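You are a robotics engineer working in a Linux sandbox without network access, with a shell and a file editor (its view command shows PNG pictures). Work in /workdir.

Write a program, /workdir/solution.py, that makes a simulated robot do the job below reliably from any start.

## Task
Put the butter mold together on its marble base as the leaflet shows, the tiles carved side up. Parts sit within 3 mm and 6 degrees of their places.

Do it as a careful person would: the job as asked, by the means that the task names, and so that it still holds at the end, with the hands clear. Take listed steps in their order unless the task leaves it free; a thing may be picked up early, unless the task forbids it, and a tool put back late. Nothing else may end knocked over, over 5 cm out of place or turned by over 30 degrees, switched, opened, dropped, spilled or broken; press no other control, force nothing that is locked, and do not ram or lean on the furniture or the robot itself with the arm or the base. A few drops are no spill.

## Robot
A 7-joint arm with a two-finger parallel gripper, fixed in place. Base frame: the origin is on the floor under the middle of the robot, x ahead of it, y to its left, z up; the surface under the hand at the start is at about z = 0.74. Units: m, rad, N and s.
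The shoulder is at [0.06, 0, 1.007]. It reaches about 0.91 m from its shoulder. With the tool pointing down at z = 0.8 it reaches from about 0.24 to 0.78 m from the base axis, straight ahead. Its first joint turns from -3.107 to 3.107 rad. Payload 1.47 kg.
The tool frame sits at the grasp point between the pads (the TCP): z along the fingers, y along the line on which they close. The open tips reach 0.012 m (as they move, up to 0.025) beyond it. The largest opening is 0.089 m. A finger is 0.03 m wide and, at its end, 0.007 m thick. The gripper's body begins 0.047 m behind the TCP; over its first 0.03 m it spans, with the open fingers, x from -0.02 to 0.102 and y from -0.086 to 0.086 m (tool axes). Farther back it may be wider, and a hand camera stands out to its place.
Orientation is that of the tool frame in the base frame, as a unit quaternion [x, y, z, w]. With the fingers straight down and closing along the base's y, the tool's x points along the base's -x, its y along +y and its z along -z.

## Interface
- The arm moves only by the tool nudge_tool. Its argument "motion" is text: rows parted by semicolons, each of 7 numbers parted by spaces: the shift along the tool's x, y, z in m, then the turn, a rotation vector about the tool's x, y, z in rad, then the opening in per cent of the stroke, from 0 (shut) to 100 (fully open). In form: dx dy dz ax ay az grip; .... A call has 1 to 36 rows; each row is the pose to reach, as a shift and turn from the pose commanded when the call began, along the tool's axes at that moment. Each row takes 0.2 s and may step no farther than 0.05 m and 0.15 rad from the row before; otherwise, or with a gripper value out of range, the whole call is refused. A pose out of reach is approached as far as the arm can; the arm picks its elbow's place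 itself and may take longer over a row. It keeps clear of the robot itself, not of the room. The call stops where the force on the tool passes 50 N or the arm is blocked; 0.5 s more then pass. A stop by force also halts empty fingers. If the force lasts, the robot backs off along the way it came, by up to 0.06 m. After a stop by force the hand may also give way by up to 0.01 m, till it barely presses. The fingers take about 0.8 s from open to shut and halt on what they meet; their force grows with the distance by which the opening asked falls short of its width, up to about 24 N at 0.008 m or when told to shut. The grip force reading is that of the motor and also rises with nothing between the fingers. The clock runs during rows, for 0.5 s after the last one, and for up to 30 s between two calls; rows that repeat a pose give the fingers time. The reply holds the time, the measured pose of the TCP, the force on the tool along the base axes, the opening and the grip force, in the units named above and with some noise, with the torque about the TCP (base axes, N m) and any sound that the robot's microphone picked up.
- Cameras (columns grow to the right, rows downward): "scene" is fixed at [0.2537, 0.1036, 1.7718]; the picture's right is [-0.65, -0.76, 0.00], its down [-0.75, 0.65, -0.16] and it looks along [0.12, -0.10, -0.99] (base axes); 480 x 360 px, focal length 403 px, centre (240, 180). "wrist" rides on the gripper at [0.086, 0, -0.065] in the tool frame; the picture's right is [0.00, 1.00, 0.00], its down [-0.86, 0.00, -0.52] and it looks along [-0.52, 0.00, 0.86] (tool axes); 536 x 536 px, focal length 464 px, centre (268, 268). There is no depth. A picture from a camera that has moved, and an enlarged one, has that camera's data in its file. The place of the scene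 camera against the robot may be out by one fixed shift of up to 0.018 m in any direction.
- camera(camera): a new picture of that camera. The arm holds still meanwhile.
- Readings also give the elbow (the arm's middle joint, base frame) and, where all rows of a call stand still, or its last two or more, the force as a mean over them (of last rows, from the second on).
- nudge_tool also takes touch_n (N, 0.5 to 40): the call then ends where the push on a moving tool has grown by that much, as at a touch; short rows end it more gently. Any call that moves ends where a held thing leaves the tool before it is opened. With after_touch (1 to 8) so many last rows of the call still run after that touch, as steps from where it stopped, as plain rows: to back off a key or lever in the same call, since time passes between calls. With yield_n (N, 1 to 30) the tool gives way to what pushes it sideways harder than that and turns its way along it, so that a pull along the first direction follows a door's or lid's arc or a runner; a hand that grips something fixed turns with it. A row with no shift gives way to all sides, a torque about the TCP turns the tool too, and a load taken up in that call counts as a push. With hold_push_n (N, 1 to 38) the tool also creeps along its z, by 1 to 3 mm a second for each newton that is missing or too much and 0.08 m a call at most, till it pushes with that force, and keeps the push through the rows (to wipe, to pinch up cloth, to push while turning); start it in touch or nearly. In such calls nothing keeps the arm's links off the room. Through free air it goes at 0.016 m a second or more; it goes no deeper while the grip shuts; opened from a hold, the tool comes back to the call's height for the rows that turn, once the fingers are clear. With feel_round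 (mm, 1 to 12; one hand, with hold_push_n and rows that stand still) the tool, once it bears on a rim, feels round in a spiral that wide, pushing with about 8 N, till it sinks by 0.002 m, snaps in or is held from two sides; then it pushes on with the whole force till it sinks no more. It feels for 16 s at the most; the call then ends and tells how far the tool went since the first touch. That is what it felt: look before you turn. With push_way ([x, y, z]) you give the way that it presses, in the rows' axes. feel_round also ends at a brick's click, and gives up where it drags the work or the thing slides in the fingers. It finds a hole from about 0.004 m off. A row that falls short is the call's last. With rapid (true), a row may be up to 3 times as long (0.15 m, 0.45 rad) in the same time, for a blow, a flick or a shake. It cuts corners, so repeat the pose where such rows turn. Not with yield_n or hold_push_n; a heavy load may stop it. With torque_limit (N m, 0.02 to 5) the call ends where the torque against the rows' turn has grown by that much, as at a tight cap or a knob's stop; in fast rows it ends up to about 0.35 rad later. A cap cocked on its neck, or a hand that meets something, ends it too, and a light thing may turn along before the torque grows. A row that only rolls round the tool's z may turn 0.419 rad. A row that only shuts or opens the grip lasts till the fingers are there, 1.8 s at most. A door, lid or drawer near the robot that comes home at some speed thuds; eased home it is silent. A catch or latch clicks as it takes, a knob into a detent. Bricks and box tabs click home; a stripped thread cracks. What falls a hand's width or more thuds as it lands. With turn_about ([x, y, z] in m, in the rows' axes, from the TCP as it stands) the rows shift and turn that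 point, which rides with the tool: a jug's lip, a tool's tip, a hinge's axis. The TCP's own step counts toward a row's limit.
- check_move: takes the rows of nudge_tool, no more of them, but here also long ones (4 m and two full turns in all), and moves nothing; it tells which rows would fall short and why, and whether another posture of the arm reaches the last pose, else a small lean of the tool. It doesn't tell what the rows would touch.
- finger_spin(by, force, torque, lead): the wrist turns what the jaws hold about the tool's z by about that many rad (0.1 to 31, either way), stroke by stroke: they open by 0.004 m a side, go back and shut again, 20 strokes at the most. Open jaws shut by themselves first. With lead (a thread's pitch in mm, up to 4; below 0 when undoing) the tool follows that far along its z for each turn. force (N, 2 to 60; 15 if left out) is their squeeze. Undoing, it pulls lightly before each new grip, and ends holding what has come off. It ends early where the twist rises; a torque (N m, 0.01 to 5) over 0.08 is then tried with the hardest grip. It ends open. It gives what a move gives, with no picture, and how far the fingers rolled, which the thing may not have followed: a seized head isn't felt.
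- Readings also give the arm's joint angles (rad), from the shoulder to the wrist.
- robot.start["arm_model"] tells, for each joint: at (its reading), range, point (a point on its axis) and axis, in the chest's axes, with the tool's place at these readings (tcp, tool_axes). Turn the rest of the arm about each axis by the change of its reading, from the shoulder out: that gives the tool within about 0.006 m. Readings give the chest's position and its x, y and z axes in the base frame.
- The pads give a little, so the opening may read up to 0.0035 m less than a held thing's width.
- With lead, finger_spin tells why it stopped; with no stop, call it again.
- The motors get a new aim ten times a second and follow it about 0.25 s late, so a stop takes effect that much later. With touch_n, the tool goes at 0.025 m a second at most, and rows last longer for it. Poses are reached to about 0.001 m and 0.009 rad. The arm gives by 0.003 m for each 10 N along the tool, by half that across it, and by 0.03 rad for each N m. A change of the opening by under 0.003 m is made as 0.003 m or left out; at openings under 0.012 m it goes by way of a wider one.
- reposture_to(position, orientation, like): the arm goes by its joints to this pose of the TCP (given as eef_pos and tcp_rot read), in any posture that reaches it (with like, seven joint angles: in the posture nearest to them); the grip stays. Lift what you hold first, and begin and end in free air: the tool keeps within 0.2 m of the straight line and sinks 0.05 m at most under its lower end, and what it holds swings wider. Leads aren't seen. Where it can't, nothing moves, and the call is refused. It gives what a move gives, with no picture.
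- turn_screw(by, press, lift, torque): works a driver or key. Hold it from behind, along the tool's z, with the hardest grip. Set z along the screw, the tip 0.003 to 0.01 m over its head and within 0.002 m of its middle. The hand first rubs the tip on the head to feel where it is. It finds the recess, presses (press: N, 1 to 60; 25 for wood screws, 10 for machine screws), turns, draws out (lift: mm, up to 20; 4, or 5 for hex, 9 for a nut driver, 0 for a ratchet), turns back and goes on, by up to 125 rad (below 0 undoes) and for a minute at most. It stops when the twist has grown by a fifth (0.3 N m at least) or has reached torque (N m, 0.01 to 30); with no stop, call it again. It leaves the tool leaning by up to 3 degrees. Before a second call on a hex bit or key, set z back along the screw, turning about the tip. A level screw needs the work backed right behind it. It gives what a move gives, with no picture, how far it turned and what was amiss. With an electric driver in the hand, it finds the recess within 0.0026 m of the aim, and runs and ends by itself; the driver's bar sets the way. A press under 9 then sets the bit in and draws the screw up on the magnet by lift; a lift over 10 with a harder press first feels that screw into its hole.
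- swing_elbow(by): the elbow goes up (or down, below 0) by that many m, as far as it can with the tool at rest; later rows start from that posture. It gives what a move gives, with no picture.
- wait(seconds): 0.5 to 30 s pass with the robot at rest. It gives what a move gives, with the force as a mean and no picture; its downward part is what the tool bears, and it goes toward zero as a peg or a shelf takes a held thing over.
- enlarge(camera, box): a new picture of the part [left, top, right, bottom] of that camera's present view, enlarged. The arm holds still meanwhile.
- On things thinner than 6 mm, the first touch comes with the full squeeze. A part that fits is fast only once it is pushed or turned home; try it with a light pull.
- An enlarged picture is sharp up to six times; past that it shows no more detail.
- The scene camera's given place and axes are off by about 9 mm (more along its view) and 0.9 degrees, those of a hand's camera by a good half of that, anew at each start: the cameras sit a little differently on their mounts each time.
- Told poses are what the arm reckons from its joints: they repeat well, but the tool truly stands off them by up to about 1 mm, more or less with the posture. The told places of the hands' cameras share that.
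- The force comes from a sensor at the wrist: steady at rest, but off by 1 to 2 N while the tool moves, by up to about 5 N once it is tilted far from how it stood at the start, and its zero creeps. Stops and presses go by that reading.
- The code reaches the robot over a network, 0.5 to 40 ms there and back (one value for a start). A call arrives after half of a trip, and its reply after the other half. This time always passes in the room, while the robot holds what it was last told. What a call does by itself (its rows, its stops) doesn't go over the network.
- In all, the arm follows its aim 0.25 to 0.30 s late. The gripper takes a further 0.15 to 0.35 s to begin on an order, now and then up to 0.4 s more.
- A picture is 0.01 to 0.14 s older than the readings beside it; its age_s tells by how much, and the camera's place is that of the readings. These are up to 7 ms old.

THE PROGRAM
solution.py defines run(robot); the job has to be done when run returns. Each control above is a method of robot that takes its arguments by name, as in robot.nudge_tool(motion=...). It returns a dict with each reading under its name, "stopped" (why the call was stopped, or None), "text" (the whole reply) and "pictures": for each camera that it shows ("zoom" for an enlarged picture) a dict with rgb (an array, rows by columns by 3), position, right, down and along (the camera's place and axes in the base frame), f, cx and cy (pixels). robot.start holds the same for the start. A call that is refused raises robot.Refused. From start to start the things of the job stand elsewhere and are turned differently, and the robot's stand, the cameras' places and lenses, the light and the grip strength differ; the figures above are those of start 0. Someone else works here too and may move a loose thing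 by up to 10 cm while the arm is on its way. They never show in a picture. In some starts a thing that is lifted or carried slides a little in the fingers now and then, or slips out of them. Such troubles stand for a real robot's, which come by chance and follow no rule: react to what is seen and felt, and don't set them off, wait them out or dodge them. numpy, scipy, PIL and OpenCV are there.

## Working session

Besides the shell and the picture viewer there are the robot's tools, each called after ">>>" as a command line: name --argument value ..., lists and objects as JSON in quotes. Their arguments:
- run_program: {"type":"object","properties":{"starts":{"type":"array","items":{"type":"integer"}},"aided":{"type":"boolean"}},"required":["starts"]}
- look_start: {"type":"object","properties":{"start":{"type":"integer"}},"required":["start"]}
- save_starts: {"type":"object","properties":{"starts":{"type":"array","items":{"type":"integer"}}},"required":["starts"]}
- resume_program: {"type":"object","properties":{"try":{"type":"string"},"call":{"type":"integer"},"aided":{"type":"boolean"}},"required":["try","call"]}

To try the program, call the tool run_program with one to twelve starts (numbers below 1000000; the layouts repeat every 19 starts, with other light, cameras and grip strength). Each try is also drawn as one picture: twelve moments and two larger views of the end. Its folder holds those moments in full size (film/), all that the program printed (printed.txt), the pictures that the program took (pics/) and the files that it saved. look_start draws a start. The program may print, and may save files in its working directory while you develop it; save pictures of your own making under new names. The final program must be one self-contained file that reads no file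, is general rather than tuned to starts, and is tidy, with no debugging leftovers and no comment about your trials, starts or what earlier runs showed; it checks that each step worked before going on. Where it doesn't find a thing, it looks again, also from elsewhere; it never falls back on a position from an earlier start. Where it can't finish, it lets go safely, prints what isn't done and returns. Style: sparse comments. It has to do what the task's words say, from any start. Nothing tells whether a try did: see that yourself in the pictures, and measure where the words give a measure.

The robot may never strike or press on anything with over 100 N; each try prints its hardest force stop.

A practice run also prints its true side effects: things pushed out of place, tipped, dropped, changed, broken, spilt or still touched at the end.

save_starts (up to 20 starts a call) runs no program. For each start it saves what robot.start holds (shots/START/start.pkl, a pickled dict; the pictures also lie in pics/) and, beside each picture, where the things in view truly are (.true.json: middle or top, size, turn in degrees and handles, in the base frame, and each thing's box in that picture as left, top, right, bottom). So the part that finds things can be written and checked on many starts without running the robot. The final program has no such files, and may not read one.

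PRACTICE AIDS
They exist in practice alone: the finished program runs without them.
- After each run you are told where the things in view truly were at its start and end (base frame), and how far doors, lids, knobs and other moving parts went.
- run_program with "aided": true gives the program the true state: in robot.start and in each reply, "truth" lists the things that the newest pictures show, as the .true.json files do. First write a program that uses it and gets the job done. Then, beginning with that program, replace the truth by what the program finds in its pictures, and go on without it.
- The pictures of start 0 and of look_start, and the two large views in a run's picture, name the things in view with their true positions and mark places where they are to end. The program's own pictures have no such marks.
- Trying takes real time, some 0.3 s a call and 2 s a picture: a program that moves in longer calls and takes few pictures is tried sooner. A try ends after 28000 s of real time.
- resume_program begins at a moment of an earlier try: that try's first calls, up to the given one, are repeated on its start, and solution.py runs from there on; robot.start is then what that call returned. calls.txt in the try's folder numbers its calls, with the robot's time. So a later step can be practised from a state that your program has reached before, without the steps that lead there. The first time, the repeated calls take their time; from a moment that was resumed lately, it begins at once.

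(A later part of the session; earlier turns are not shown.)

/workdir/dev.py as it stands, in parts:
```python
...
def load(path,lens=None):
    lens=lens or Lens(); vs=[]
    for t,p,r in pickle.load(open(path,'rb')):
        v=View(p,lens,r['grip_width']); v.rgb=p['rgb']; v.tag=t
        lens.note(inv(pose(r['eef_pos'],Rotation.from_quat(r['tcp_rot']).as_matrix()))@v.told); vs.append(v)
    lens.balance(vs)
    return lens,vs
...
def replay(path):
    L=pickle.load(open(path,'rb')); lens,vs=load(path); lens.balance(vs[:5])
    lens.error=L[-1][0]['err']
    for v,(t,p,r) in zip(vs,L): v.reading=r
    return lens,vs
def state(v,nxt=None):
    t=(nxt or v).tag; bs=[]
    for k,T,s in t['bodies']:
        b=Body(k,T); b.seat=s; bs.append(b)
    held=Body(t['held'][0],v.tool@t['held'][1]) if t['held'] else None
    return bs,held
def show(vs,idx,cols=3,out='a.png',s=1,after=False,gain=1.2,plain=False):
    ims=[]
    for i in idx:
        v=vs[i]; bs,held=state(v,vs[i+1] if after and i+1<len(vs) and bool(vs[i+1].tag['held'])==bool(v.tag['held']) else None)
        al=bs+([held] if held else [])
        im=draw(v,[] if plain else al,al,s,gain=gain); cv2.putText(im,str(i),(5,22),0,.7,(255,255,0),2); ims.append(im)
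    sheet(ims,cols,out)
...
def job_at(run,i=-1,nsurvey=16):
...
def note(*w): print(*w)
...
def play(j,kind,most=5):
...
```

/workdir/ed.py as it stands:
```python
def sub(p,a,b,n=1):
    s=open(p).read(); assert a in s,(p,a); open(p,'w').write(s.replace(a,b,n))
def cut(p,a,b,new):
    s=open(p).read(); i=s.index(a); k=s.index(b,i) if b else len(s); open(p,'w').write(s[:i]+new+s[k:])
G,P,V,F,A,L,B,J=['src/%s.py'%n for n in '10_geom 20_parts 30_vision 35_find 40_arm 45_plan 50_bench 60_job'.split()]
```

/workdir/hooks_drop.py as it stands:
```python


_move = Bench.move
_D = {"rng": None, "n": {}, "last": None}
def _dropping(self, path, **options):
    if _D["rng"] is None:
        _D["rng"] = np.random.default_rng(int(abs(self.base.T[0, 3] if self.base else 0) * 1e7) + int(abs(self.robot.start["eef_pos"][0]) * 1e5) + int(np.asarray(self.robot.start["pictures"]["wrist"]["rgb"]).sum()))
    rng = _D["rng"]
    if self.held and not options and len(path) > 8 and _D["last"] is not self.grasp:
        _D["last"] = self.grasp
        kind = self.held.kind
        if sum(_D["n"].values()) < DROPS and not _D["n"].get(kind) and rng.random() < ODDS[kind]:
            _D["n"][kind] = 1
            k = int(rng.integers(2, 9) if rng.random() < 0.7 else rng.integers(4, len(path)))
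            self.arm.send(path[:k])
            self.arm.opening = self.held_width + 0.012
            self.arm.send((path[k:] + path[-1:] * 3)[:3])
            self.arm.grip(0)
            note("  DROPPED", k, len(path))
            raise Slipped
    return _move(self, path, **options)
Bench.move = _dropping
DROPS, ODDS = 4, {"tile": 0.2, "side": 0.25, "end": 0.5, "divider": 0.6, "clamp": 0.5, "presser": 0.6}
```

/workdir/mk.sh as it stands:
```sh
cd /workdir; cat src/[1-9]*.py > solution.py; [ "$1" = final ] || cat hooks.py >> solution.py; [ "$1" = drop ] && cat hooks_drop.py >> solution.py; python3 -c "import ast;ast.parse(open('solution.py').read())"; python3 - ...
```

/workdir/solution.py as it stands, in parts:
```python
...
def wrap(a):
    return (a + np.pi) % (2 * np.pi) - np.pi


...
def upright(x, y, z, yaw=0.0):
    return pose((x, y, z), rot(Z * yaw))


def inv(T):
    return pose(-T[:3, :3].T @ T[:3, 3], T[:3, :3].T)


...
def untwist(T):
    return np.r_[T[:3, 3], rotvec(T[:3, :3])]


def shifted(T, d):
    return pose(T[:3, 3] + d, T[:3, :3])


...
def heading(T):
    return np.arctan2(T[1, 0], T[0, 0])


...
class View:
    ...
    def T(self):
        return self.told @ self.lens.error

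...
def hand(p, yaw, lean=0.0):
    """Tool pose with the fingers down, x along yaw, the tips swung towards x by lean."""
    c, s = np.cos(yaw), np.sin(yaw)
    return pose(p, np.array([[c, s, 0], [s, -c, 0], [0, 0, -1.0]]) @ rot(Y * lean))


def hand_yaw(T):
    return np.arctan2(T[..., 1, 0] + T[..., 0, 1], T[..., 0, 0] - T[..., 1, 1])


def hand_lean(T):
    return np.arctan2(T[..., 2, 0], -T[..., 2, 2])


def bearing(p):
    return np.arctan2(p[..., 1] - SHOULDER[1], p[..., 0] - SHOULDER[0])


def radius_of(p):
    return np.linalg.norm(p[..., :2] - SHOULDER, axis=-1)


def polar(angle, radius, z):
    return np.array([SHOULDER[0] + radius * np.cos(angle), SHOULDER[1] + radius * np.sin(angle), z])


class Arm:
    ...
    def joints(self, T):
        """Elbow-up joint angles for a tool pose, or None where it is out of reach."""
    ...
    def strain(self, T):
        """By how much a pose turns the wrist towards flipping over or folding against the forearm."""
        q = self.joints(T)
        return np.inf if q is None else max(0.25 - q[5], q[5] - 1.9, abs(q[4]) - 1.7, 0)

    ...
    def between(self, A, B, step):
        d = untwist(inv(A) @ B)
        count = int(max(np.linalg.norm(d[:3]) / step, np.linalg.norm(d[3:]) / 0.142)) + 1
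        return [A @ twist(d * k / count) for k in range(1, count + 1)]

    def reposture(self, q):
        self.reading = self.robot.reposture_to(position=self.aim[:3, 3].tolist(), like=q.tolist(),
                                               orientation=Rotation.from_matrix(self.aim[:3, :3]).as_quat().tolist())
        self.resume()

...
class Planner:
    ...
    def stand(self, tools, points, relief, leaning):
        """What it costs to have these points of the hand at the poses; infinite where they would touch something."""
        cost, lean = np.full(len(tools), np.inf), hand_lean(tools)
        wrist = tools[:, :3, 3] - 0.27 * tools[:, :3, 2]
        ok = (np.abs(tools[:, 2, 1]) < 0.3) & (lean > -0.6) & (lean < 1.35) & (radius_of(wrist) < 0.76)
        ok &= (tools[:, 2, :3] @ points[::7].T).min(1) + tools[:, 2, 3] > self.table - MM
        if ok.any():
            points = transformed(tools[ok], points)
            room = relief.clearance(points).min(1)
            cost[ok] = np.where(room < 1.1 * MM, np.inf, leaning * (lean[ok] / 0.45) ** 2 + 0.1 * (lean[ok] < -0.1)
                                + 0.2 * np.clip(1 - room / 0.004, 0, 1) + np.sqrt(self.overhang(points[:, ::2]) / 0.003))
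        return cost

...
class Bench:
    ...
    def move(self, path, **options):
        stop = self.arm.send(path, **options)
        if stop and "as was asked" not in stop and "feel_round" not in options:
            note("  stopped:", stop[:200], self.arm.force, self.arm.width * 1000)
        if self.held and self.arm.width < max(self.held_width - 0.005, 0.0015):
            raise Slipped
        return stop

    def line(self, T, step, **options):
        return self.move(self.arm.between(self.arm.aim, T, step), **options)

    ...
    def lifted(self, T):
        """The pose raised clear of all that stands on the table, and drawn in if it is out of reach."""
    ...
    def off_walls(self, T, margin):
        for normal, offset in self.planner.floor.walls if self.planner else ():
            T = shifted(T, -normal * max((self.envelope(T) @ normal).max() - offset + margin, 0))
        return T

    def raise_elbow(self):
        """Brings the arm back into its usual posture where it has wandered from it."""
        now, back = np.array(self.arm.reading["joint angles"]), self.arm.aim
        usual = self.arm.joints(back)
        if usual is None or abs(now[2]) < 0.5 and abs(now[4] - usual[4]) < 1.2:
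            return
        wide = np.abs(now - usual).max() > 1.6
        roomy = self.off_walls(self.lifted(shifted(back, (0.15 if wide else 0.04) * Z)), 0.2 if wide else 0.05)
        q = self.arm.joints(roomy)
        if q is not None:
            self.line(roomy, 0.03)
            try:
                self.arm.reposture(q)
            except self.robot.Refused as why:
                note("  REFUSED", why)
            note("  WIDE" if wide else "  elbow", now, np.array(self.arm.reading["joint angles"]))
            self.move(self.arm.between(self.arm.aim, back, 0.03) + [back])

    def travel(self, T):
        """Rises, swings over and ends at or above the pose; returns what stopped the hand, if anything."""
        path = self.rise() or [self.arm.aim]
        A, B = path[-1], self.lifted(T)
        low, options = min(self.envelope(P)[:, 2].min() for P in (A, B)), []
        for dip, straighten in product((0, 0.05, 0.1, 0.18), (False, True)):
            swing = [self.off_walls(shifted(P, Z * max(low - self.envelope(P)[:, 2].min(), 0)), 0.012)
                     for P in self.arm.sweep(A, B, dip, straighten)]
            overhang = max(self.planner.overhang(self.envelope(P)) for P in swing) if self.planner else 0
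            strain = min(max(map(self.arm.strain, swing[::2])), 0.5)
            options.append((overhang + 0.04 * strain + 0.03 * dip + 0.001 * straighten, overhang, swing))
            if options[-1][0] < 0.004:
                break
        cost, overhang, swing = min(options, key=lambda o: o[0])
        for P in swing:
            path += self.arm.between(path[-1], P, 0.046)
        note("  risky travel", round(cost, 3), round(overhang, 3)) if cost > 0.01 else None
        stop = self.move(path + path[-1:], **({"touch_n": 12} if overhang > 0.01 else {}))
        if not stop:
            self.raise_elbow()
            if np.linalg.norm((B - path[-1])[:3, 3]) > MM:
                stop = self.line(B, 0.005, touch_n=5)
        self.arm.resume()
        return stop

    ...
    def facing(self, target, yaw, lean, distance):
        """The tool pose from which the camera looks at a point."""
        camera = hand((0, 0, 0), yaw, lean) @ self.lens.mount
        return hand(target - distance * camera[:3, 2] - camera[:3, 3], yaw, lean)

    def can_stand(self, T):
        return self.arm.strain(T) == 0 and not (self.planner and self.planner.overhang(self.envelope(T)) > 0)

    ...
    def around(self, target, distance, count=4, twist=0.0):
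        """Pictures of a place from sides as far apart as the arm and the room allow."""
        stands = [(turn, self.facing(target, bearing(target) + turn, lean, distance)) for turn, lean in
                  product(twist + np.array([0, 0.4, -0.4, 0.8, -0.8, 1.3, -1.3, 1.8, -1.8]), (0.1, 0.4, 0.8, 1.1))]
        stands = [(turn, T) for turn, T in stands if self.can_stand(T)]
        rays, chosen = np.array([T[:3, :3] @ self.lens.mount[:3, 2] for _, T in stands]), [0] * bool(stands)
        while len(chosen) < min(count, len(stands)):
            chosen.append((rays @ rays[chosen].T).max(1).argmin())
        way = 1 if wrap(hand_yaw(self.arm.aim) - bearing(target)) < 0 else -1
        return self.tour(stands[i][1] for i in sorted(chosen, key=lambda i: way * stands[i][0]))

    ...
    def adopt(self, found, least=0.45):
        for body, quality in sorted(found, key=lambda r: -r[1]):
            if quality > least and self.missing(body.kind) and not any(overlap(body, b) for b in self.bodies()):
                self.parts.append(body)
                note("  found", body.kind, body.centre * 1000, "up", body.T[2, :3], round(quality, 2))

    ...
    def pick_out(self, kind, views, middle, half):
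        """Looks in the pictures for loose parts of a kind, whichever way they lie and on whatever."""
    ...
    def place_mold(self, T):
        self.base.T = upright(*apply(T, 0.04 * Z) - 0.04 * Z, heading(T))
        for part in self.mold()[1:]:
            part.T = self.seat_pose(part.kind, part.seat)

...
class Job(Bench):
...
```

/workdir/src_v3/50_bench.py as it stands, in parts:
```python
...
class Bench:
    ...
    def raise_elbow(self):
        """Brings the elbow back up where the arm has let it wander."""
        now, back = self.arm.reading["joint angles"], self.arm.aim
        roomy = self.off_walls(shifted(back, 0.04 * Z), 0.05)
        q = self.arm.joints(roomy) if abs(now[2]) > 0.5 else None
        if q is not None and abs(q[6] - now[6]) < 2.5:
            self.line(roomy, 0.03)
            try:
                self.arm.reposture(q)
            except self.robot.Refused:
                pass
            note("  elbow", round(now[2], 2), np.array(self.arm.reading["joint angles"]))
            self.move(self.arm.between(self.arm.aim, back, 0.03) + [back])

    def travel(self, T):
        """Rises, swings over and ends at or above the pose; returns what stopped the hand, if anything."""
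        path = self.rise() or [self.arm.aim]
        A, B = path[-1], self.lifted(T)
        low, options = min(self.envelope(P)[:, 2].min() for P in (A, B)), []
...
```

```bash
cd /workdir && cat > /tmp/e2.py <<'E'
from ed import *
cut(B,'''        stands = [(turn, self.facing(target, bearing(target) + turn''','''        rays, chosen''','''        stands = [(turn, self.facing(target, bearing(target) + turn, lean, distance)) for turn, lean in
                  product(twist + np.array([0, 0.4, -0.4, 0.8, -0.8, 1.3, -1.3, 1.8, -1.8, 2.3, -2.3]), (0.1, -0.15, 0.45, 0.8))]
        stands = [(turn, T) for turn, T in stands if radius_of(wrist_of(T)) > 0.2 and self.can_stand(T)]
''')
sub(A,'''def polar(''','''def wrist_of(T):
    return T[..., :3, 3] - 0.27 * T[..., :3, 2]


def polar(''')
sub(L,'''        wrist = tools[:, :3, 3] - 0.27 * tools[:, :3, 2]
        ok = (np.abs(tools[:, 2, 1]) < 0.3) & (lean > -0.6) & (lean < 1.35) & (radius_of(wrist) < 0.76)''','''        ok = (np.abs(tools[:, 2, 1]) < 0.55) & (lean > -0.6) & (lean < 1.35) & (radius_of(wrist_of(tools)) < 0.76)''')
sub(L,'''leaning * (lean[ok] / 0.45) ** 2 + 0.1 * (lean[ok] < -0.1)
''','''leaning * (lean[ok] / 0.45) ** 2 + 0.1 * (lean[ok] < -0.1) + 4 * tools[ok, 2, 1] ** 2
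''')
cut(B,'''        wide = np.abs(now - usual)''','''    def travel(''','''        roomy = self.off_walls(shifted(back, 0.04 * Z), 0.05)
        if abs(now[4] - usual[4]) > 1.6:
            place = polar(bearing(back[:3, 3]), 0.45, max(back[2, 3], self.table + 0.25))
            roomy = self.off_walls(self.lifted(hand(place, hand_yaw(back))), 0.2)
            note("  FLIPPED", now, usual)
        if self.arm.strain(roomy) == 0:
            self.line(roomy, 0.03)
            try:
                self.arm.reposture(self.arm.joints(roomy))
            except self.robot.Refused as why:
                note("  REFUSED", why)
            note("  elbow", now, np.array(self.arm.reading["joint angles"]))
            self.move(self.arm.between(self.arm.aim, back, 0.03) + [back])

''')
E
python3 /tmp/e2.py; cat > hooks_base.py <<'E'


_align = Job.align
_B = {"n": 0, "rng": np.random.default_rng()}
def _shaken(self, kind, seat):
    _B["n"] += 1
    if _B["rng"].random() < 0.3 or _B["n"] == 1:
        a, r = _B["rng"].uniform(0, 6.28), _B["rng"].uniform(0.02, 0.1)
        true = self.base.T.copy()
        self.place_mold(upright(*true[:3, 3] + r * np.array([np.cos(a), np.sin(a), 0]), heading(true) + _B["rng"].normal() * 0.15))
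        note("  SHAKEN", untwist(inv(true) @ self.base.T) * 1000)
        _align(self, kind, seat)
        note("  AFTER", untwist(inv(true) @ self.base.T) * 1000)
    else:
        _align(self, kind, seat)
Job.align = _shaken
E
sed -i 's/\[ "\$1" = drop \] && cat hooks_drop.py >> solution.py;/[ -f hooks_$1.py ] \&\& cat hooks_$1.py >> solution.py;/' mk.sh; cat mk.sh; sh mk.sh base; cat > /tmp/a5.py <<'E'
exec(open('/workdir/dev.py').read())
j,vs=job_at('019_start55',96); j.parts=state(vs[96])[0][2:]
f=sorted(j.pick_out('divider',vs[93:97],np.array([.43,.4,.76]),0.1),key=lambda r:-r[1]); j.adopt(f)
print(play(j,'divider'))
for run in ('019_start55','019_start47'):
  j,vs=job_at(run,30); j.tour=lambda P:[print('   ',T[:3,3],'lean %.0f turn %.0f'%(np.degrees(hand_lean(T)),np.degrees(wrap(hand_yaw(T)-bearing(T[:3,3])))),(T[:3,:3]@j.lens.mount[:3,2])) for T in P]
  for r in (0.22,0.45,0.72): print(r); j.around(polar(bearing(j.base.centre)+.3,r,0.76),0.33)
E
python3 /tmp/a5.py
```

```text
cd /workdir; cat src/[1-9]*.py > solution.py; [ "$1" = final ] || cat hooks.py >> solution.py; [ -f hooks_$1.py ] && cat hooks_$1.py >> solution.py; python3 -c "import ast;ast.parse(open('solution.py').read())"; python3 -m pyflakes solution.py 2>/dev/null
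  found divider [430.88 398.18 758.42] up [ 0.3   0.88 -0.36] 0.95
[8.6 w48/16 19>-0 +y][5.6 w49/16 -15>75 +z][0.0 w5/16 0>0 S]
0.22
    [-0.01  0.21  0.96] lean -9 turn 73 [ 0.64  0.01 -0.77]
    [0.12 0.28 0.98] lean 6 turn -0 [-0.09 -0.42 -0.9 ]
    [0.21 0.17 0.96] lean -9 turn -73 [-0.58  0.27 -0.77]
    [0.09 0.23 0.99] lean 26 turn -135 [-0.06  0.08 -1.  ]
0.45
    [0.05 0.38 0.96] lean -9 turn 119 [ 0.55  0.32 -0.77]
    [0.05 0.49 0.96] lean -9 turn 61 [ 0.57 -0.29 -0.77]
    [0.17 0.5  0.98] lean 6 turn -0 [-0.09 -0.42 -0.9 ]
    [0.22 0.35 0.96] lean -9 turn -119 [-0.38  0.52 -0.77]
0.72
    [0.11 0.65 0.96] lean -9 turn 124 [ 0.55  0.32 -0.77]
    [0.21 0.69 0.99] lean 26 turn -0 [-0.02 -0.09 -1.  ]
    [0.15 0.62 0.97] lean 46 turn -26 [ 0.15  0.21 -0.97]
    [0.28 0.61 0.96] lean -9 turn -124 [-0.38  0.52 -0.77]
0.22
    [0.28 0.07 0.99] lean 26 turn 135 [ 0.08 -0.04 -1.  ]
    [0.2  0.17 0.96] lean -9 turn 73 [ 0.36 -0.53 -0.77]
    [0.32 0.1  0.98] lean 6 turn -0 [-0.4  -0.15 -0.9 ]
    [ 0.28 -0.04  0.96] lean -9 turn -73 [-0.09  0.63 -0.77]
0.45
    [0.38 0.21 0.96] lean -9 turn 119 [ 0.57 -0.29 -0.77]
    [0.53 0.27 0.96] lean -9 turn 37 [-0.25 -0.59 -0.77]
    [0.46 0.15 0.99] lean 26 turn -0 [-0.09 -0.03 -1.  ]
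    [0.44 0.05 0.96] lean -9 turn -119 [ 0.23  0.6  -0.77]
0.72
```

```bash
cd /workdir && sh mk.sh base && tail -5 solution.py
```

```text
(no output)
```

>>> run_program --starts '[57,58,61,69]'

```text
start 57: the program ran to its end; ended at 642 s after 295 calls; force stops 0; side effects: none; picture: runs/020_start57/film.png
truly, at the start (base frame, m): marble mold base middle [0.471, 0.005, 0.758], turned -94.0 degrees; carved tile middle [0.552, -0.173, 0.748], turned 75.0 degrees; carved tile middle [0.481, 0.208, 0.748], turned 116.0 degrees; carved tile middle [0.63, -0.015, 0.748], turned 13.0 degrees; grooved side middle [0.368, 0.326, 0.764], turned -80.0 degrees; grooved side middle [0.304, 0.261, 0.764], turned 84.0 degrees; end board middle [0.448, -0.19, 0.769], turned -112.0 degrees; end board middle [0.434, -0.227, 0.769], turned -112.0 degrees; thin divider middle [0.419, -0.264, 0.769], turned -112.0 degrees; thin divider middle [0.404, -0.301, 0.769], turned -112.0 degrees; pinned clamp middle [0.359, -0.06, 0.755], turned -175.0 degrees; pinned clamp middle [0.631, -0.238, 0.755], turned -146.0 degrees; triple presser middle [0.305, 0.037, 0.769], turned 95.0 degrees; slotted holder middle [0.412, -0.283, 0.748], turned -112.0 degrees; leaflet middle [0.776, 0.037, 0.873], turned -92.0 degrees
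truly, at the end (base frame, m): marble mold base middle [0.471, 0.005, 0.758], turned -94.0 degrees; grooved side middle [0.498, 0.003, 0.786], turned -94.0 degrees; grooved side middle [0.443, 0.006, 0.786], turned 86.0 degrees; end board middle [0.466, -0.068, 0.786], turned -94.0 degrees; end board middle [0.475, 0.077, 0.786], turned -94.0 degrees; thin divider middle [0.469, -0.018, 0.786], turned -94.0 degrees; thin divider middle [0.472, 0.028, 0.786], turned -93.0 degrees; pinned clamp middle [0.476, 0.094, 0.807], turned 87.0 degrees; pinned clamp middle [0.465, -0.084, 0.807], turned -93.0 degrees; triple presser middle [0.561, -0.296, 0.769], turned 60.0 degrees; slotted holder middle [0.412, -0.282, 0.748], turned -111.0 degrees; leaflet middle [0.776, 0.037, 0.873], turned -92.0 degrees
Not finished, because the marble base is no longer to be seen. Still to be placed: 1 x triple presser.

start 58: the program ran to its end; ended at 524 s after 259 calls; force stops 0; side effects: none; picture: runs/020_start58/film.png
truly, at the start (base frame, m): marble mold base middle [0.327, 0.444, 0.758], turned -55.0 degrees; carved tile middle [0.186, 0.396, 0.748], turned -129.0 degrees; carved tile middle [0.169, 0.634, 0.748], turned 51.0 degrees; carved tile middle [0.261, 0.681, 0.748], turned 175.0 degrees; grooved side middle [0.446, 0.536, 0.764], turned -54.0 degrees; grooved side middle [0.046, 0.674, 0.764], turned 63.0 degrees; end board middle [0.49, 0.346, 0.769], turned -41.0 degrees; end board middle [0.52, 0.32, 0.769], turned -41.0 degrees; thin divider middle [0.551, 0.293, 0.769], turned -41.0 degrees; thin divider middle [0.581, 0.267, 0.769], turned -41.0 degrees; pinned clamp middle [0.69, 0.339, 0.755], turned 40.0 degrees; pinned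 clamp middle [0.265, 0.313, 0.755], turned -170.0 degrees; triple presser middle [0.553, 0.087, 0.769], turned -101.0 degrees; thyme box middle [-0.004, 0.781, 0.749], turned -140.0 degrees
truly, at the end (base frame, m): marble mold base middle [0.328, 0.443, 0.758], turned -55.0 degrees; carved tile middle [0.355, 0.405, 0.767], turned -145.0 degrees; carved tile middle [0.301, 0.481, 0.767], turned -55.0 degrees; carved tile middle [0.328, 0.442, 0.767], turned 125.0 degrees; grooved side middle [0.35, 0.459, 0.786], turned -55.0 degrees; grooved side middle [0.305, 0.427, 0.786], turned 125.0 degrees; end board middle [0.286, 0.502, 0.786], turned -55.0 degrees; end board middle [0.37, 0.383, 0.786], turned -55.0 degrees; thin divider middle [0.314, 0.462, 0.786], turned -55.0 degrees; thin divider middle [0.341, 0.423, 0.786], turned -55.0 degrees; pinned clamp middle [0.379, 0.371, 0.807], turned 125.0 degrees; pinned clamp middle [0.276, 0.515, 0.807], turned 126.0 degrees; triple presser middle [0.231, 0.41, 0.769], turned -59.0 degrees; slotted holder middle [0.565, 0.281, 0.748], turned -41.0 degrees
truly, parts that move: red mailer right inner wall turns from 90 (shut) to 0 (open) degrees: 0 at the start, 0 to 0 on the way, 0 at the end; red mailer right lid wing turns from 90 (shut) to 0 (open) degrees: 0 at the start, 0 to 0 on the way, 0 at the end
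Not finished, because the marble base is no longer to be seen. Still to be placed: 1 x triple presser.

start 61: the program ran to its end; ended at 952 s after 428 calls; force stops 0; side effects: none; picture: runs/020_start61/film.png
truly, at the start (base frame, m): marble mold base middle [0.373, -0.017, 0.758], turned -85.0 degrees; carved tile middle [0.235, 0.102, 0.748], turned -53.0 degrees; carved tile middle [0.267, 0.005, 0.748], turned -91.0 degrees; carved tile middle [0.538, 0.099, 0.748], turned 107.0 degrees; grooved side middle [0.548, 0.335, 0.764], turned 37.0 degrees; grooved side middle [0.33, 0.24, 0.764], turned -175.0 degrees; end board middle [0.45, -0.18, 0.769], turned -90.0 degrees; end board middle [0.45, -0.22, 0.769], turned -90.0 degrees; thin divider middle [0.45, -0.26, 0.769], turned -90.0 degrees; thin divider middle [0.45, -0.3, 0.769], turned -90.0 degrees; pinned clamp middle [0.548, -0.082, 0.755], turned 9.0 degrees; pinned clamp middle [0.549, -0.392, 0.755], turned -162.0 degrees; triple presser middle [0.323, -0.289, 0.769], turned 139.0 degrees; leaflet middle [0.745, -0.072, 0.873], turned -98.0 degrees
truly, at the end (base frame, m): marble mold base middle [0.363, -0.018, 0.758], turned -84.0 degrees; grooved side middle [0.391, -0.015, 0.786], turned -84.0 degrees; grooved side middle [0.336, -0.02, 0.786], turned 96.0 degrees; end board middle [0.356, 0.054, 0.786], turned -84.0 degrees; end board middle [0.371, -0.09, 0.786], turned -84.0 degrees; thin divider middle [0.361, 0.005, 0.787], turned -85.0 degrees; thin divider middle [0.366, -0.041, 0.786], turned -84.0 degrees; pinned clamp middle [0.354, 0.071, 0.807], turned -84.0 degrees; pinned clamp middle [0.373, -0.106, 0.807], turned 95.0 degrees; triple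 presser middle [0.532, 0.023, 0.769], turned 60.0 degrees; leaflet middle [0.745, -0.072, 0.873], turned -98.0 degrees; slotted holder middle [0.451, -0.277, 0.748], turned -88.0 degrees
truly, parts that move: red mailer right inner wall turns from 90 (shut) to 0 (open) degrees: 0 at the start, 0 to 0 on the way, 0 at the end; red mailer right wall top turns from 90 (shut) to 0 (open) degrees: 0 at the start, 0 to 0 on the way, 0 at the end
Not finished, because the marble base is no longer to be seen. Still to be placed: 1 x triple presser.

start 69: the program ran to its end; ended at 649 s after 303 calls; force stops 0; side effects: none; picture: runs/020_start69/film.png
truly, at the start (base frame, m): marble mold base middle [0.407, 0.451, 0.758], turned -117.0 degrees; carved tile middle [0.248, 0.502, 0.748], turned 130.0 degrees; carved tile middle [0.344, 0.654, 0.748], turned 169.0 degrees; carved tile middle [0.294, 0.775, 0.748], turned -51.0 degrees; grooved side middle [0.269, 0.318, 0.764], turned 122.0 degrees; grooved side middle [0.107, 0.543, 0.764], turned 167.0 degrees; end board middle [0.557, 0.338, 0.769], turned -53.0 degrees; end board middle [0.581, 0.306, 0.769], turned -53.0 degrees; thin divider middle [0.605, 0.274, 0.769], turned -53.0 degrees; thin divider middle [0.629, 0.242, 0.769], turned -53.0 degrees; pinned clamp middle [0.608, 0.415, 0.755], turned -9.0 degrees; pinned clamp middle [0.614, 0.172, 0.758], turned 140.0 degrees; triple presser middle [0.448, 0.185, 0.769], turned 21.0 degrees
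truly, at the end (base frame, m): marble mold base middle [0.406, 0.447, 0.758], turned -117.0 degrees; carved tile middle [0.384, 0.406, 0.767], turned 63.0 degrees; carved tile middle [0.406, 0.447, 0.767], turned 153.0 degrees; carved tile middle [0.427, 0.489, 0.767], turned -117.0 degrees; grooved side middle [0.43, 0.434, 0.786], turned -118.0 degrees; grooved side middle [0.381, 0.46, 0.786], turned 63.0 degrees; end board middle [0.439, 0.512, 0.786], turned 63.0 degrees; end board middle [0.372, 0.383, 0.786], turned 62.0 degrees; thin divider middle [0.416, 0.468, 0.786], turned 63.0 degrees; thin divider middle [0.394, 0.427, 0.786], turned 62.0 degrees; pinned clamp middle [0.447, 0.526, 0.807], turned 62.0 degrees; pinned clamp middle [0.364, 0.368, 0.807], turned -118.0 degrees; triple presser middle [0.178, 0.521, 0.769], turned -180.0 degrees; thyme box middle [-0.004, 0.781, 0.749], turned -140.0 degrees
Not finished, because the marble base is no longer to be seen. Still to be placed: 1 x triple presser.
```

```bash
cd /workdir && for s in 57 58 61 69; do echo == $s; grep -E "SHAKEN|AFTER|find mold|FLIPPED|REFUSED|risky|stopped|hunt" runs/020_start$s/notes.txt | sed 's/  */ /g' | cut -c1-110; echo; tail -7 runs/020_start$s/notes.txt | sed 's/  */ /g' | cut -c1-130; done
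```

```text
== 57
[17] SHAKEN [ 8.4 19.9 0. 0. 0. 81.8]
[21] find mold [ 0. 0. -0. 0. -0. -0.1] 0.7263513513513513 1480
[23] AFTER [-0. -0.3 0.7 0. 0. 0.5]
[26] hunt tile 0 [0.5 0.2 0.7]
[42] SHAKEN [ 54.7 35.6 0. 0. 0. 162.9]
[46] find mold [ 0. 0. -0. 0. -0. -0.2] 0.6959276018099547 2210
[49] AFTER [ 0.8 0. 0.2 0. 0. -0.3]
[62] SHAKEN [ 61.1 33.6 0. 0. 0. -126.5]
[66] find mold [ 0. -0.1 -0. 0. -0. 0.1] 0.4930156121610518 3651
[69] find mold [ 0. -0.1 -0. -0. -0. 0.1] 0.74424755355726 3781
[71] AFTER [-0.3 0.3 0.1 0. 0. -0.4]
[74] SHAKEN [-38.9 5.5 0. 0. 0. -0.2]
[76] AFTER [-47.2 -0.3 0.2 0. 0. 1.6]
[76] SHAKEN [ 11.9 -81.6 0. 0. 0. 103.6]
[80] find mold [-0.1 0.1 -0. 0. -0. -0.1] 0.5661196911196911 4144
[82] AFTER [47.2 0.1 -0.5 0. 0. -0.5]
[90] SHAKEN [ 82.8 -41.1 0. 0. 0. 20.4]
[94] find mold [-0. -0.1 -0. -0. -0. -0. ] 0.8291139240506329 4266
[96] AFTER [-0. -0.4 0.4 0. 0. -1.2]
[105] SHAKEN [-63.1 27.5 0. 0. 0. 34.7]
[109] find mold [ 0. 0.1 -0. -0. -0. -0. ] 0.494154895275207 4106
[112] find mold [ 0. 0. -0. -0. -0. -0.] 0.16063506887695542 4283

[105] pinch 22.0 [-0. -0. 0.1 4.4 3. -2.6] 0.85 198
[105] SHAKEN [-63.1 27.5 0. 0. 0. 34.7]
[106] mold [ 4. -1.4 -0. 0. 0. -33. ] 0.22 332
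[109] find mold [ 0. 0.1 -0. -0. -0. -0. ] 0.494154895275207 4106
[112] find mold [ 0. 0. -0. -0. -0. -0.] 0.16063506887695542 4283
[113] set down True [ 0.1 -0.2 1.2] [-0.1 0.4 0.1]
[113] wall 825 {'cam': 51, 'move': 644, 'n': 176, 'sim': 642}
== 58
[17] SHAKEN [ 17.9 -24.7 0. 0. 0. -363.5]
[21] find mold [ 0.2 -0.1 -0. 0. -0. 0.4] 0.8526970954356846 1446
[24] AFTER [-0.7 -0. -0.1 0. 0. 1.5]
[32] SHAKEN [ 58.7 10.9 0. 0. 0. -209.4]
[36] find mold [ 0.2 -0.1 0. -0. -0. 0.2] 0.8149100257069408 1945
[39] AFTER [-0.5 -0.2 0.2 0. 0. 1.6]
[47] SHAKEN [ -9.4 24.9 0. 0. 0. -106.7]
[51] find mold [ 0.1 -0. -0. 0. -0. 0.1] 0.6773670557717251 3084
[54] AFTER [ 0.1 -0.7 0.1 0. 0. -0.7]
[63] SHAKEN [-38.2 29.3 0. 0. 0. 135.3]
[67] find mold [-0. 0.1 0. -0. 0. -0.1] 0.8480655182151935 3541
[69] AFTER [-0.3 -0.1 0.1 0. 0. 0.4]
[93] SHAKEN [-52.3 -61.1 0. 0. 0. -84.7]
[97] find mold [-0.2 0.5 -0. 0. -0. -1. ] 0.17501907911472908 3931
[100] find mold [ 0.3 -0.2 -0. 0. -0. 0.7] 0.18925401775005996 4169

[93] SHAKEN [-52.3 -61.1 0. 0. 0. -84.7]
[94] mold [ 7.7 2.2 -0.1 -0.2 0.1 -33.6] 0.15 328
[97] find mold [-0.2 0.5 -0. 0. -0. -1. ] 0.17501907911472908 3931
[100] find mold [ 0.3 -0.2 -0. 0. -0. 0.7] 0.18925401775005996 4169
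[100] elbow [ 0.6 0. 0.6 2.2 -0. 0.9 2.2] [ 0.6 -0. 0.6 2.1 0. 1.1 2.2]
[101] set down True [-0.2 -0.6 21.8] [ 0.4 0.4 -1.6]
[101] wall 644 {'cam': 42, 'move': 499, 'n': 154, 'sim': 524}
== 61
[3] REFUSED it found no way there; nothing moved
[4] REFUSED it found no way there; nothing moved
[17] SHAKEN [ 29. -49.9 0. 0. 0. 39.6]
[21] find mold [-0. -0. -0. 0. -0. -0.] 0.8549931600547196 1462
[23] AFTER [-0.7 0. 0.3 0. 0. 0.6]
[31] SHAKEN [ 33.2 76.1 0. 0. 0. -142.8]
[35] find mold [ 0.1 -0.1 -0. -0. -0. 0.1] 0.7366010077874484 2183
[38] AFTER [-0.5 -0.7 0.2 0. 0. -3.4]
[58] SHAKEN [-33.6 2.1 0. 0. 0. -26.6]
[61] AFTER [-46.9 -0. 0. 0. 0. -0.8]
[69] SHAKEN [ 9.4 85.2 0. 0. 0. -61. ]
[73] find mold [ 0.1 0. -0. -0. 0. 0.1] 0.853215284249767 4292
[75] AFTER [46.8 0.1 -0.3 0. 0. -1.3]
[78] stopped: stopped in row 5: the held thing left the tool; the commanded pose is now the measured one [0.5 
[78] hunt divider 0 [ 0.4 -0.3 0.8]
[84] SHAKEN [ -48.1 -71.7 0. 0. 0. -123.9]
[88] find mold [-0.1 -0. -0. -0. -0. 0.1] 0.8735398679532758 3938
[90] AFTER [ 0. 0.5 -0.4 0. 0. -1.3]
[93] SHAKEN [ 22.7 -29.4 0. 0. 0. -100.3]
[93] stopped: stopped in row 5: the held thing left the tool; the commanded pose is now the measured one [0.1 
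[93] hunt divider 0 [ 0.5 -0.3 0.8]
[97] hunt divider 1 [ 0.5 -0.3 0.8]
[97] REFUSED it found no way there; nothing moved
[98] REFUSED it found no way there; nothing moved
[104] REFUSED it found no way there; nothing moved
[105] REFUSED it found no way there; nothing moved
[109] hunt divider 2 [ 0.5 -0.3 0.8]
[119] SHAKEN [ 34.8 -82.5 0. 0. 0. 11.7]
[123] find mold [-0.1 -0.1 0. 0. 0. 0.1] 0.8350877192982457 3420
[126] AFTER [-25.6 27. 0. 0. 0. 101. ]
[139] SHAKEN [ 48.1 15.9 0. 0. 0. -35.1]
[143] find mold [ 0. -0.1 -0. 0. -0. 0. ] 0.38793296089385476 4475
[146] find mold [ 0. -0. -0. 0. -0. 0.] 0.29667738478027866 4665

[139] pinch 22.0 [ 0. 0.2 0.2 -5.3 -1.9 -0.5] 0.86 216
[139] SHAKEN [ 48.1 15.9 0. 0. 0. -35.1]
[140] mold [ 7.8 -3.8 0.5 -1.9 0.2 31. ] 0.25 346
[143] find mold [ 0. -0.1 -0. 0. -0. 0. ] 0.38793296089385476 4475
[146] find mold [ 0. -0. -0. 0. -0. 0.] 0.29667738478027866 4665
[147] set down True [1.3 0.1 1.2] [ 0.7 0.3 -1.6]
[147] wall 1250 {'cam': 60, 'move': 1021, 'n': 267, 'sim': 952}
== 69
[17] SHAKEN [ 50.1 -52.9 0. 0. 0. -192.3]
[21] find mold [ 0. -0.1 -0. 0. -0. 0.2] 0.8017955801104972 1448
[24] AFTER [-0. 0.2 -0.3 0. 0. 3.6]
[27] hunt tile 0 [0.3 0.7 0.7]
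[42] SHAKEN [-30.7 24.2 0. 0. 0. 196.8]
[46] find mold [-0. 0.1 -0. -0. -0. -0.2] 0.7604166666666666 2016
[49] AFTER [ 0.1 -0.1 0.2 0. 0. 3.3]
[74] SHAKEN [ 6.1 21.8 0. 0. 0. -60.2]
[78] find mold [ 0. -0. -0. 0. 0. 0.1] 0.8751284686536485 3892
[80] AFTER [-0.1 0.2 -0.2 0. 0. 0.6]
[88] SHAKEN [-1.4 55.5 0. 0. 0. 8.6]
[92] find mold [ 0. -0. -0. 0. -0. -0.] 0.8435220125786164 3975
[94] AFTER [ 0.3 0.2 0.5 0. 0. -3.5]
[102] SHAKEN [-14.5 25.5 0. 0. 0. 75.4]
[106] find mold [-0. 0. -0. 0. -0. -0.] 0.1325870646766169 4020
[109] find mold [-0. 0.1 -0. 0. -0. -0.1] 0.17631322957198445 4112

[103] mold [ -7.6 1.3 0.4 -0.3 -0.4 -35.5] 0.16 323
[106] find mold [-0. 0. -0. 0. -0. -0.] 0.1325870646766169 4020
[106] elbow [ 1.1 -0.2 -0.5 2. 0.1 1.2 1.9] [ 0.5 -0.2 0. 1.9 0.1 1.4 1.9]
[108] elbow [ 0.6 -0.2 0.6 2. -0. 1.2 -2. ] [ 1.3 -0.2 0. 1.9 -0.1 1.4 -1.9]
[109] find mold [-0. 0.1 -0. 0. -0. -0.1] 0.17631322957198445 4112
[110] set down True [-0.1 0.9 -0.7] [-0.2 0.3 0.3]
[110] wall 796 {'cam': 47, 'move': 629, 'n': 188, 'sim': 649}
```

```bash
cd /workdir && sed -n '/^\[75\]/,/^\[134\]/p' runs/020_start61/notes.txt | grep -vE "steer|elbow|REFUSED" | sed 's/  */ /g' | cut -c1-120; cat > /tmp/a6.py <<'E'
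exec(open('/workdir/dev.py').read())
lens,vs=replay('runs/020_start61/log.pkl')
show(vs,[79,81,94,95,96,97],3,plain=True)
E
python3 /tmp/a6.py
```

```text
[75] AFTER [46.8 0.1 -0.3 0. 0. -1.3]
[75] down 1.3 [0.8 0.1 0.1]
[76] seated 0.99 74 free [ 0.3 -0.4 0.3 3.9 -14.8 -5.2] 0.99
[76] divider [ 449.9 -299.3 768.9] seat 0 cost 0.0 lean -0 > 0 +z +z w5 t 515.8
[77] seen [-0.3 -2.6 1.1 -1. -0.7 -5.1] 0.81
[78] pinch 4.9 [ 0. 0.3 -0.1 -1.5 0.3 0.5] 0.83 63
[78] stopped: stopped in row 5: the held thing left the tool; the commanded pose is now the measured one [0.5 0.5 0. ] 0
[78] SLIPPED [ 449.9 -296.8 848.5]
[78] hunt divider 0 [ 0.4 -0.3 0.8]
[82] found divider [ 449.9 -297.1 768.9] up [-0. -0. 1.] 0.77
[82] divider [ 449.9 -297.1 768.9] seat 0 cost 0.0 lean -0 > -0 +z +z w5 t 551.3
[83] seen [ 0.2 0.2 1.1 5.7 2. -1.9] 0.93
[84] pinch 4.9 [-0.1 0.3 -0. -1. -0.2 0.6] 0.9 63
[84] SHAKEN [ -48.1 -71.7 0. 0. 0. -123.9]
[85] mold [-2.9 7.7 -0.1 -0.2 -0. 33.3] 0.1 1305
[88] find mold [-0.1 -0. -0. -0. -0. 0.1] 0.8735398679532758 3938
[90] AFTER [ 0. 0.5 -0.4 0. 0. -1.3]
[90] down 0.8 [0.6 0.3 0.3]
[91] seated 0.82 110 free [ 0.1 0.3 0.1 -2.3 -9.7 -2.7] 0.82
[91] divider [ 450.3 -259.2 768.8] seat 1 cost 0.0 lean -0 > 0 +z +z w5 t 611.9
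[92] seen [-0.3 -2.4 0.7 2.1 0.8 -1. ] 0.77
[93] pinch 4.9 [-0.3 0.2 0.2 0.8 -0.5 0.8] 0.85 55
[93] SHAKEN [ 22.7 -29.4 0. 0. 0. -100.3]
[93] stopped: stopped in row 5: the held thing left the tool; the commanded pose is now the measured one [0.1 0.4 0.4] 0
[93] SLIPPED [ 450.2 -255.3 836.4]
[93] hunt divider 0 [ 0.5 -0.3 0.8]
[97] hunt divider 1 [ 0.5 -0.3 0.8]
[109] hunt divider 2 [ 0.5 -0.3 0.8]
[114] found divider [ 449.8 -257.3 768.8] up [1. 0.1 0. ] 0.62
[114] divider [ 449.8 -257.3 768.8] seat None cost 2.9 lean -29 > 60 +x +z w5 t 726.2
[115] seen [ 2.2 -0.8 0.4 29.9 -30.1 53.4] 0.64
[116] pinch 5.3 [-2.8 0. -0. 0.5 0.1 0.1] 0.34 20
[117] set down True [-0.3 0.3 -0.4] [0.4 0.4 0.7]
[117] divider [533.4 53.9 764.2] seat 1 cost 0.0 lean 0 > 0 +z +z w5 t 768.3
[118] seen [ 0.4 -0.8 0.2 -0.7 5.2 8.3] 0.94
[119] pinch 4.9 [ 0.1 0.3 0.6 3.4 -7.2 0.9] 0.86 88
[119] SHAKEN [ 34.8 -82.5 0. 0. 0. 11.7]
[120] mold [ 0. 0.3 0. -0. -0. 12.5] 0.04 1264
[123] find mold [-0.1 -0.1 0. 0. 0. 0.1] 0.8350877192982457 3420
[125] hold 0.61 0.44 wide [ 1.9 0.1 2.8 -0.2 -1.1 -0.3] 0.89 0.88
[126] AFTER [-25.6 27. 0. 0. 0. 101. ]
[126] down 49.7 [0.5 0.3 0. ]
[126] felt [ -1.9 -1.3 -48. ] [ 0.4 10.3 8.8] 
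[126] down 1.7 [0.3 1.1 0.3]
[127] mold [-0.3 2.2 0.6 0.7 -0.3 6.4] 0.83 1155
[127] seated 0.66 113 free [ 0.3 1.2 1.8 22.6 19. -4.6] 0.9
[127] clamp [548.8 -80.8 755.3] seat 1 cost 0.3 lean 0 > -0 +z +z w12 t 835.1
[128] seen [-0.7 0.1 -0.9 -0.1 -0.8 7.6] 0.9
[129] pinch 11.9 [-0.6 0.2 0.8 -0.3 1.2 0.4] 0.87 74
[131] down 0.0 [0.4 0.1 0.1]
[132] seated 0.86 140 free [ 0.6 0. -1. 25.9 -19.4 -1.4] 0.84
[132] clamp [ 550.1 -391.5 754.6] seat 0 cost 0.7 lean 0 > -0 +z +z w12 t 867.7
[133] seen [-0. 0.2 -0.1 -0. 1.9 -3.5] 0.83
[134] pinch 11.9 [-0.8 0.1 0.1 0.3 2. 2.1] 0.64 74
```

View /workdir/v/a.png

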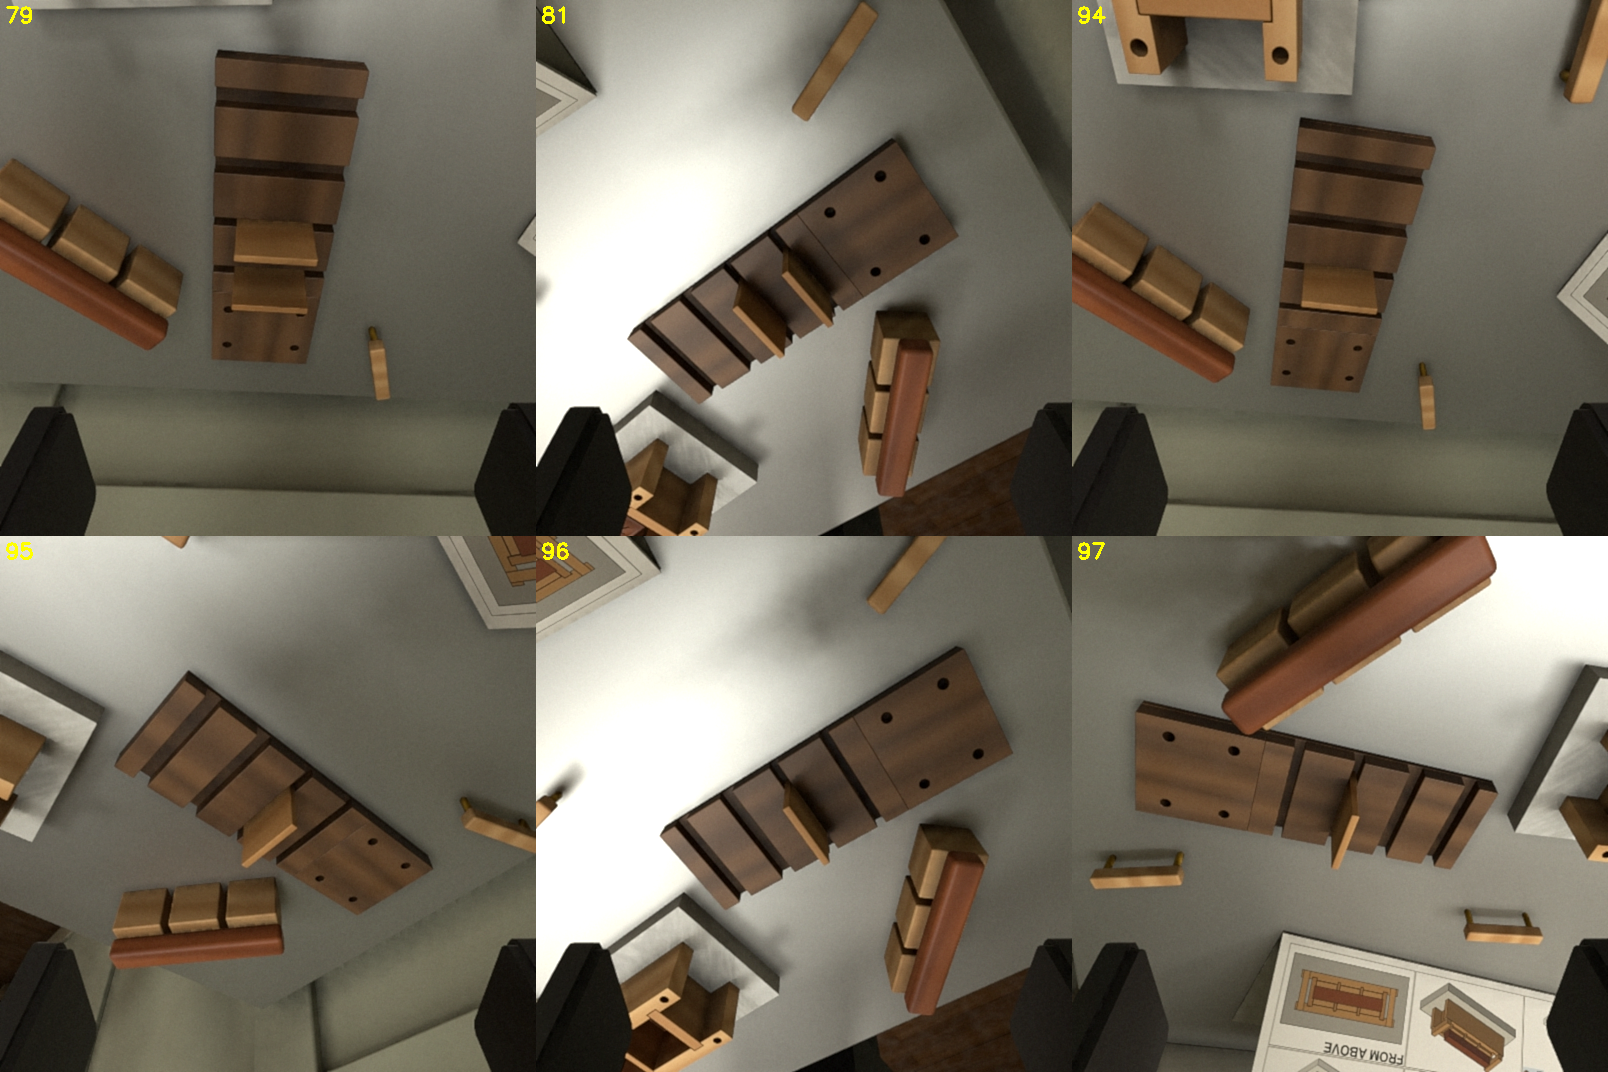

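```bash
cd /workdir && python3 - <<'E'
import json,glob
seen=set()
for f in sorted(glob.glob('shots/*/pics/000_scene.true.json'))[:8]:
    for t in json.load(open(f))['things']:
        if t['name'] in('end board','thin divider'):
            print(t['name'],{k:v for k,v in t.items() if k not in('name','box')}) if (t['name'],f) not in seen else None; seen.add((t['name'],f))
    if len(seen)>5: break
E
for r in runs/019_start*; do awk '/^\[[0-9]+\] (end|divider) /{w=$0; sub(/.* w/,"w",w); sub(/ t .*/,"",w); k=$2} /^\[[0-9]+\] (tile|side|clamp|presser) /{w=""} / pinch /{if(w~/w4/) printf "%s %s %s %s; ", FILENAME,k,w,$3}' $r/notes.txt | sed 's#runs/019_start##g; s#/notes.txt##g'; done; echo; grep -h " pinch " runs/019_start*/notes.txt | awk '{print $3}' | sort -n | uniq -c | awk '{printf "%s:%s ",$2,$1}'
```

```text
end board {'centre': [0.448, -0.19, 0.769], 'size': [0.009, 0.049, 0.048], 'yaw': -112.0, 'tilt': 0, 'foot_top_z': [0.745, 0.793]}
thin divider {'centre': [0.419, -0.264, 0.769], 'size': [0.005, 0.049, 0.048], 'yaw': -112.0, 'tilt': 0, 'foot_top_z': [0.745, 0.793]}
end board {'centre': [0.49, 0.346, 0.769], 'size': [0.009, 0.049, 0.048], 'yaw': -41.0, 'tilt': 0, 'foot_top_z': [0.745, 0.793]}
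thin divider {'centre': [0.551, 0.293, 0.769], 'size': [0.005, 0.049, 0.048], 'yaw': -41.0, 'tilt': 0, 'foot_top_z': [0.745, 0.793]}
end board {'centre': [0.493, -0.321, 0.769], 'size': [0.009, 0.049, 0.048], 'yaw': -112.0, 'tilt': 0, 'foot_top_z': [0.745, 0.793]}
thin divider {'centre': [0.463, -0.395, 0.769], 'size': [0.005, 0.049, 0.048], 'yaw': -112.0, 'tilt': 0, 'foot_top_z': [0.745, 0.793]}
41 end w49 49.2; 45 divider w49 49.6; 46 end w49 49.1; 47 end w49 47.9; 47 divider w49 49.0; 49 end w48 48.0; 51 divider w49 49.3; 53 divider w48 48.0; 53 divider w49 49.2; 
4.7:2 4.8:17 4.9:9 8.7:11 8.8:9 9.1:4 9.2:6 11.9:3 12.0:10 12.1:3 12.2:3 12.7:2 12.8:9 12.9:11 13.1:1 13.3:3 21.9:4 22.0:5 22.1:6 40.7:6 40.8:16 40.9:11 41.0:1 41.1:3 41.2:1 47.9:1 48.0:3 48.1:1 49.0:1 49.1:1 49.2:2 49.3:1 49.6:1 57.9:1 58.0:2 68.0:5 68.1:2 69.2:1 
```

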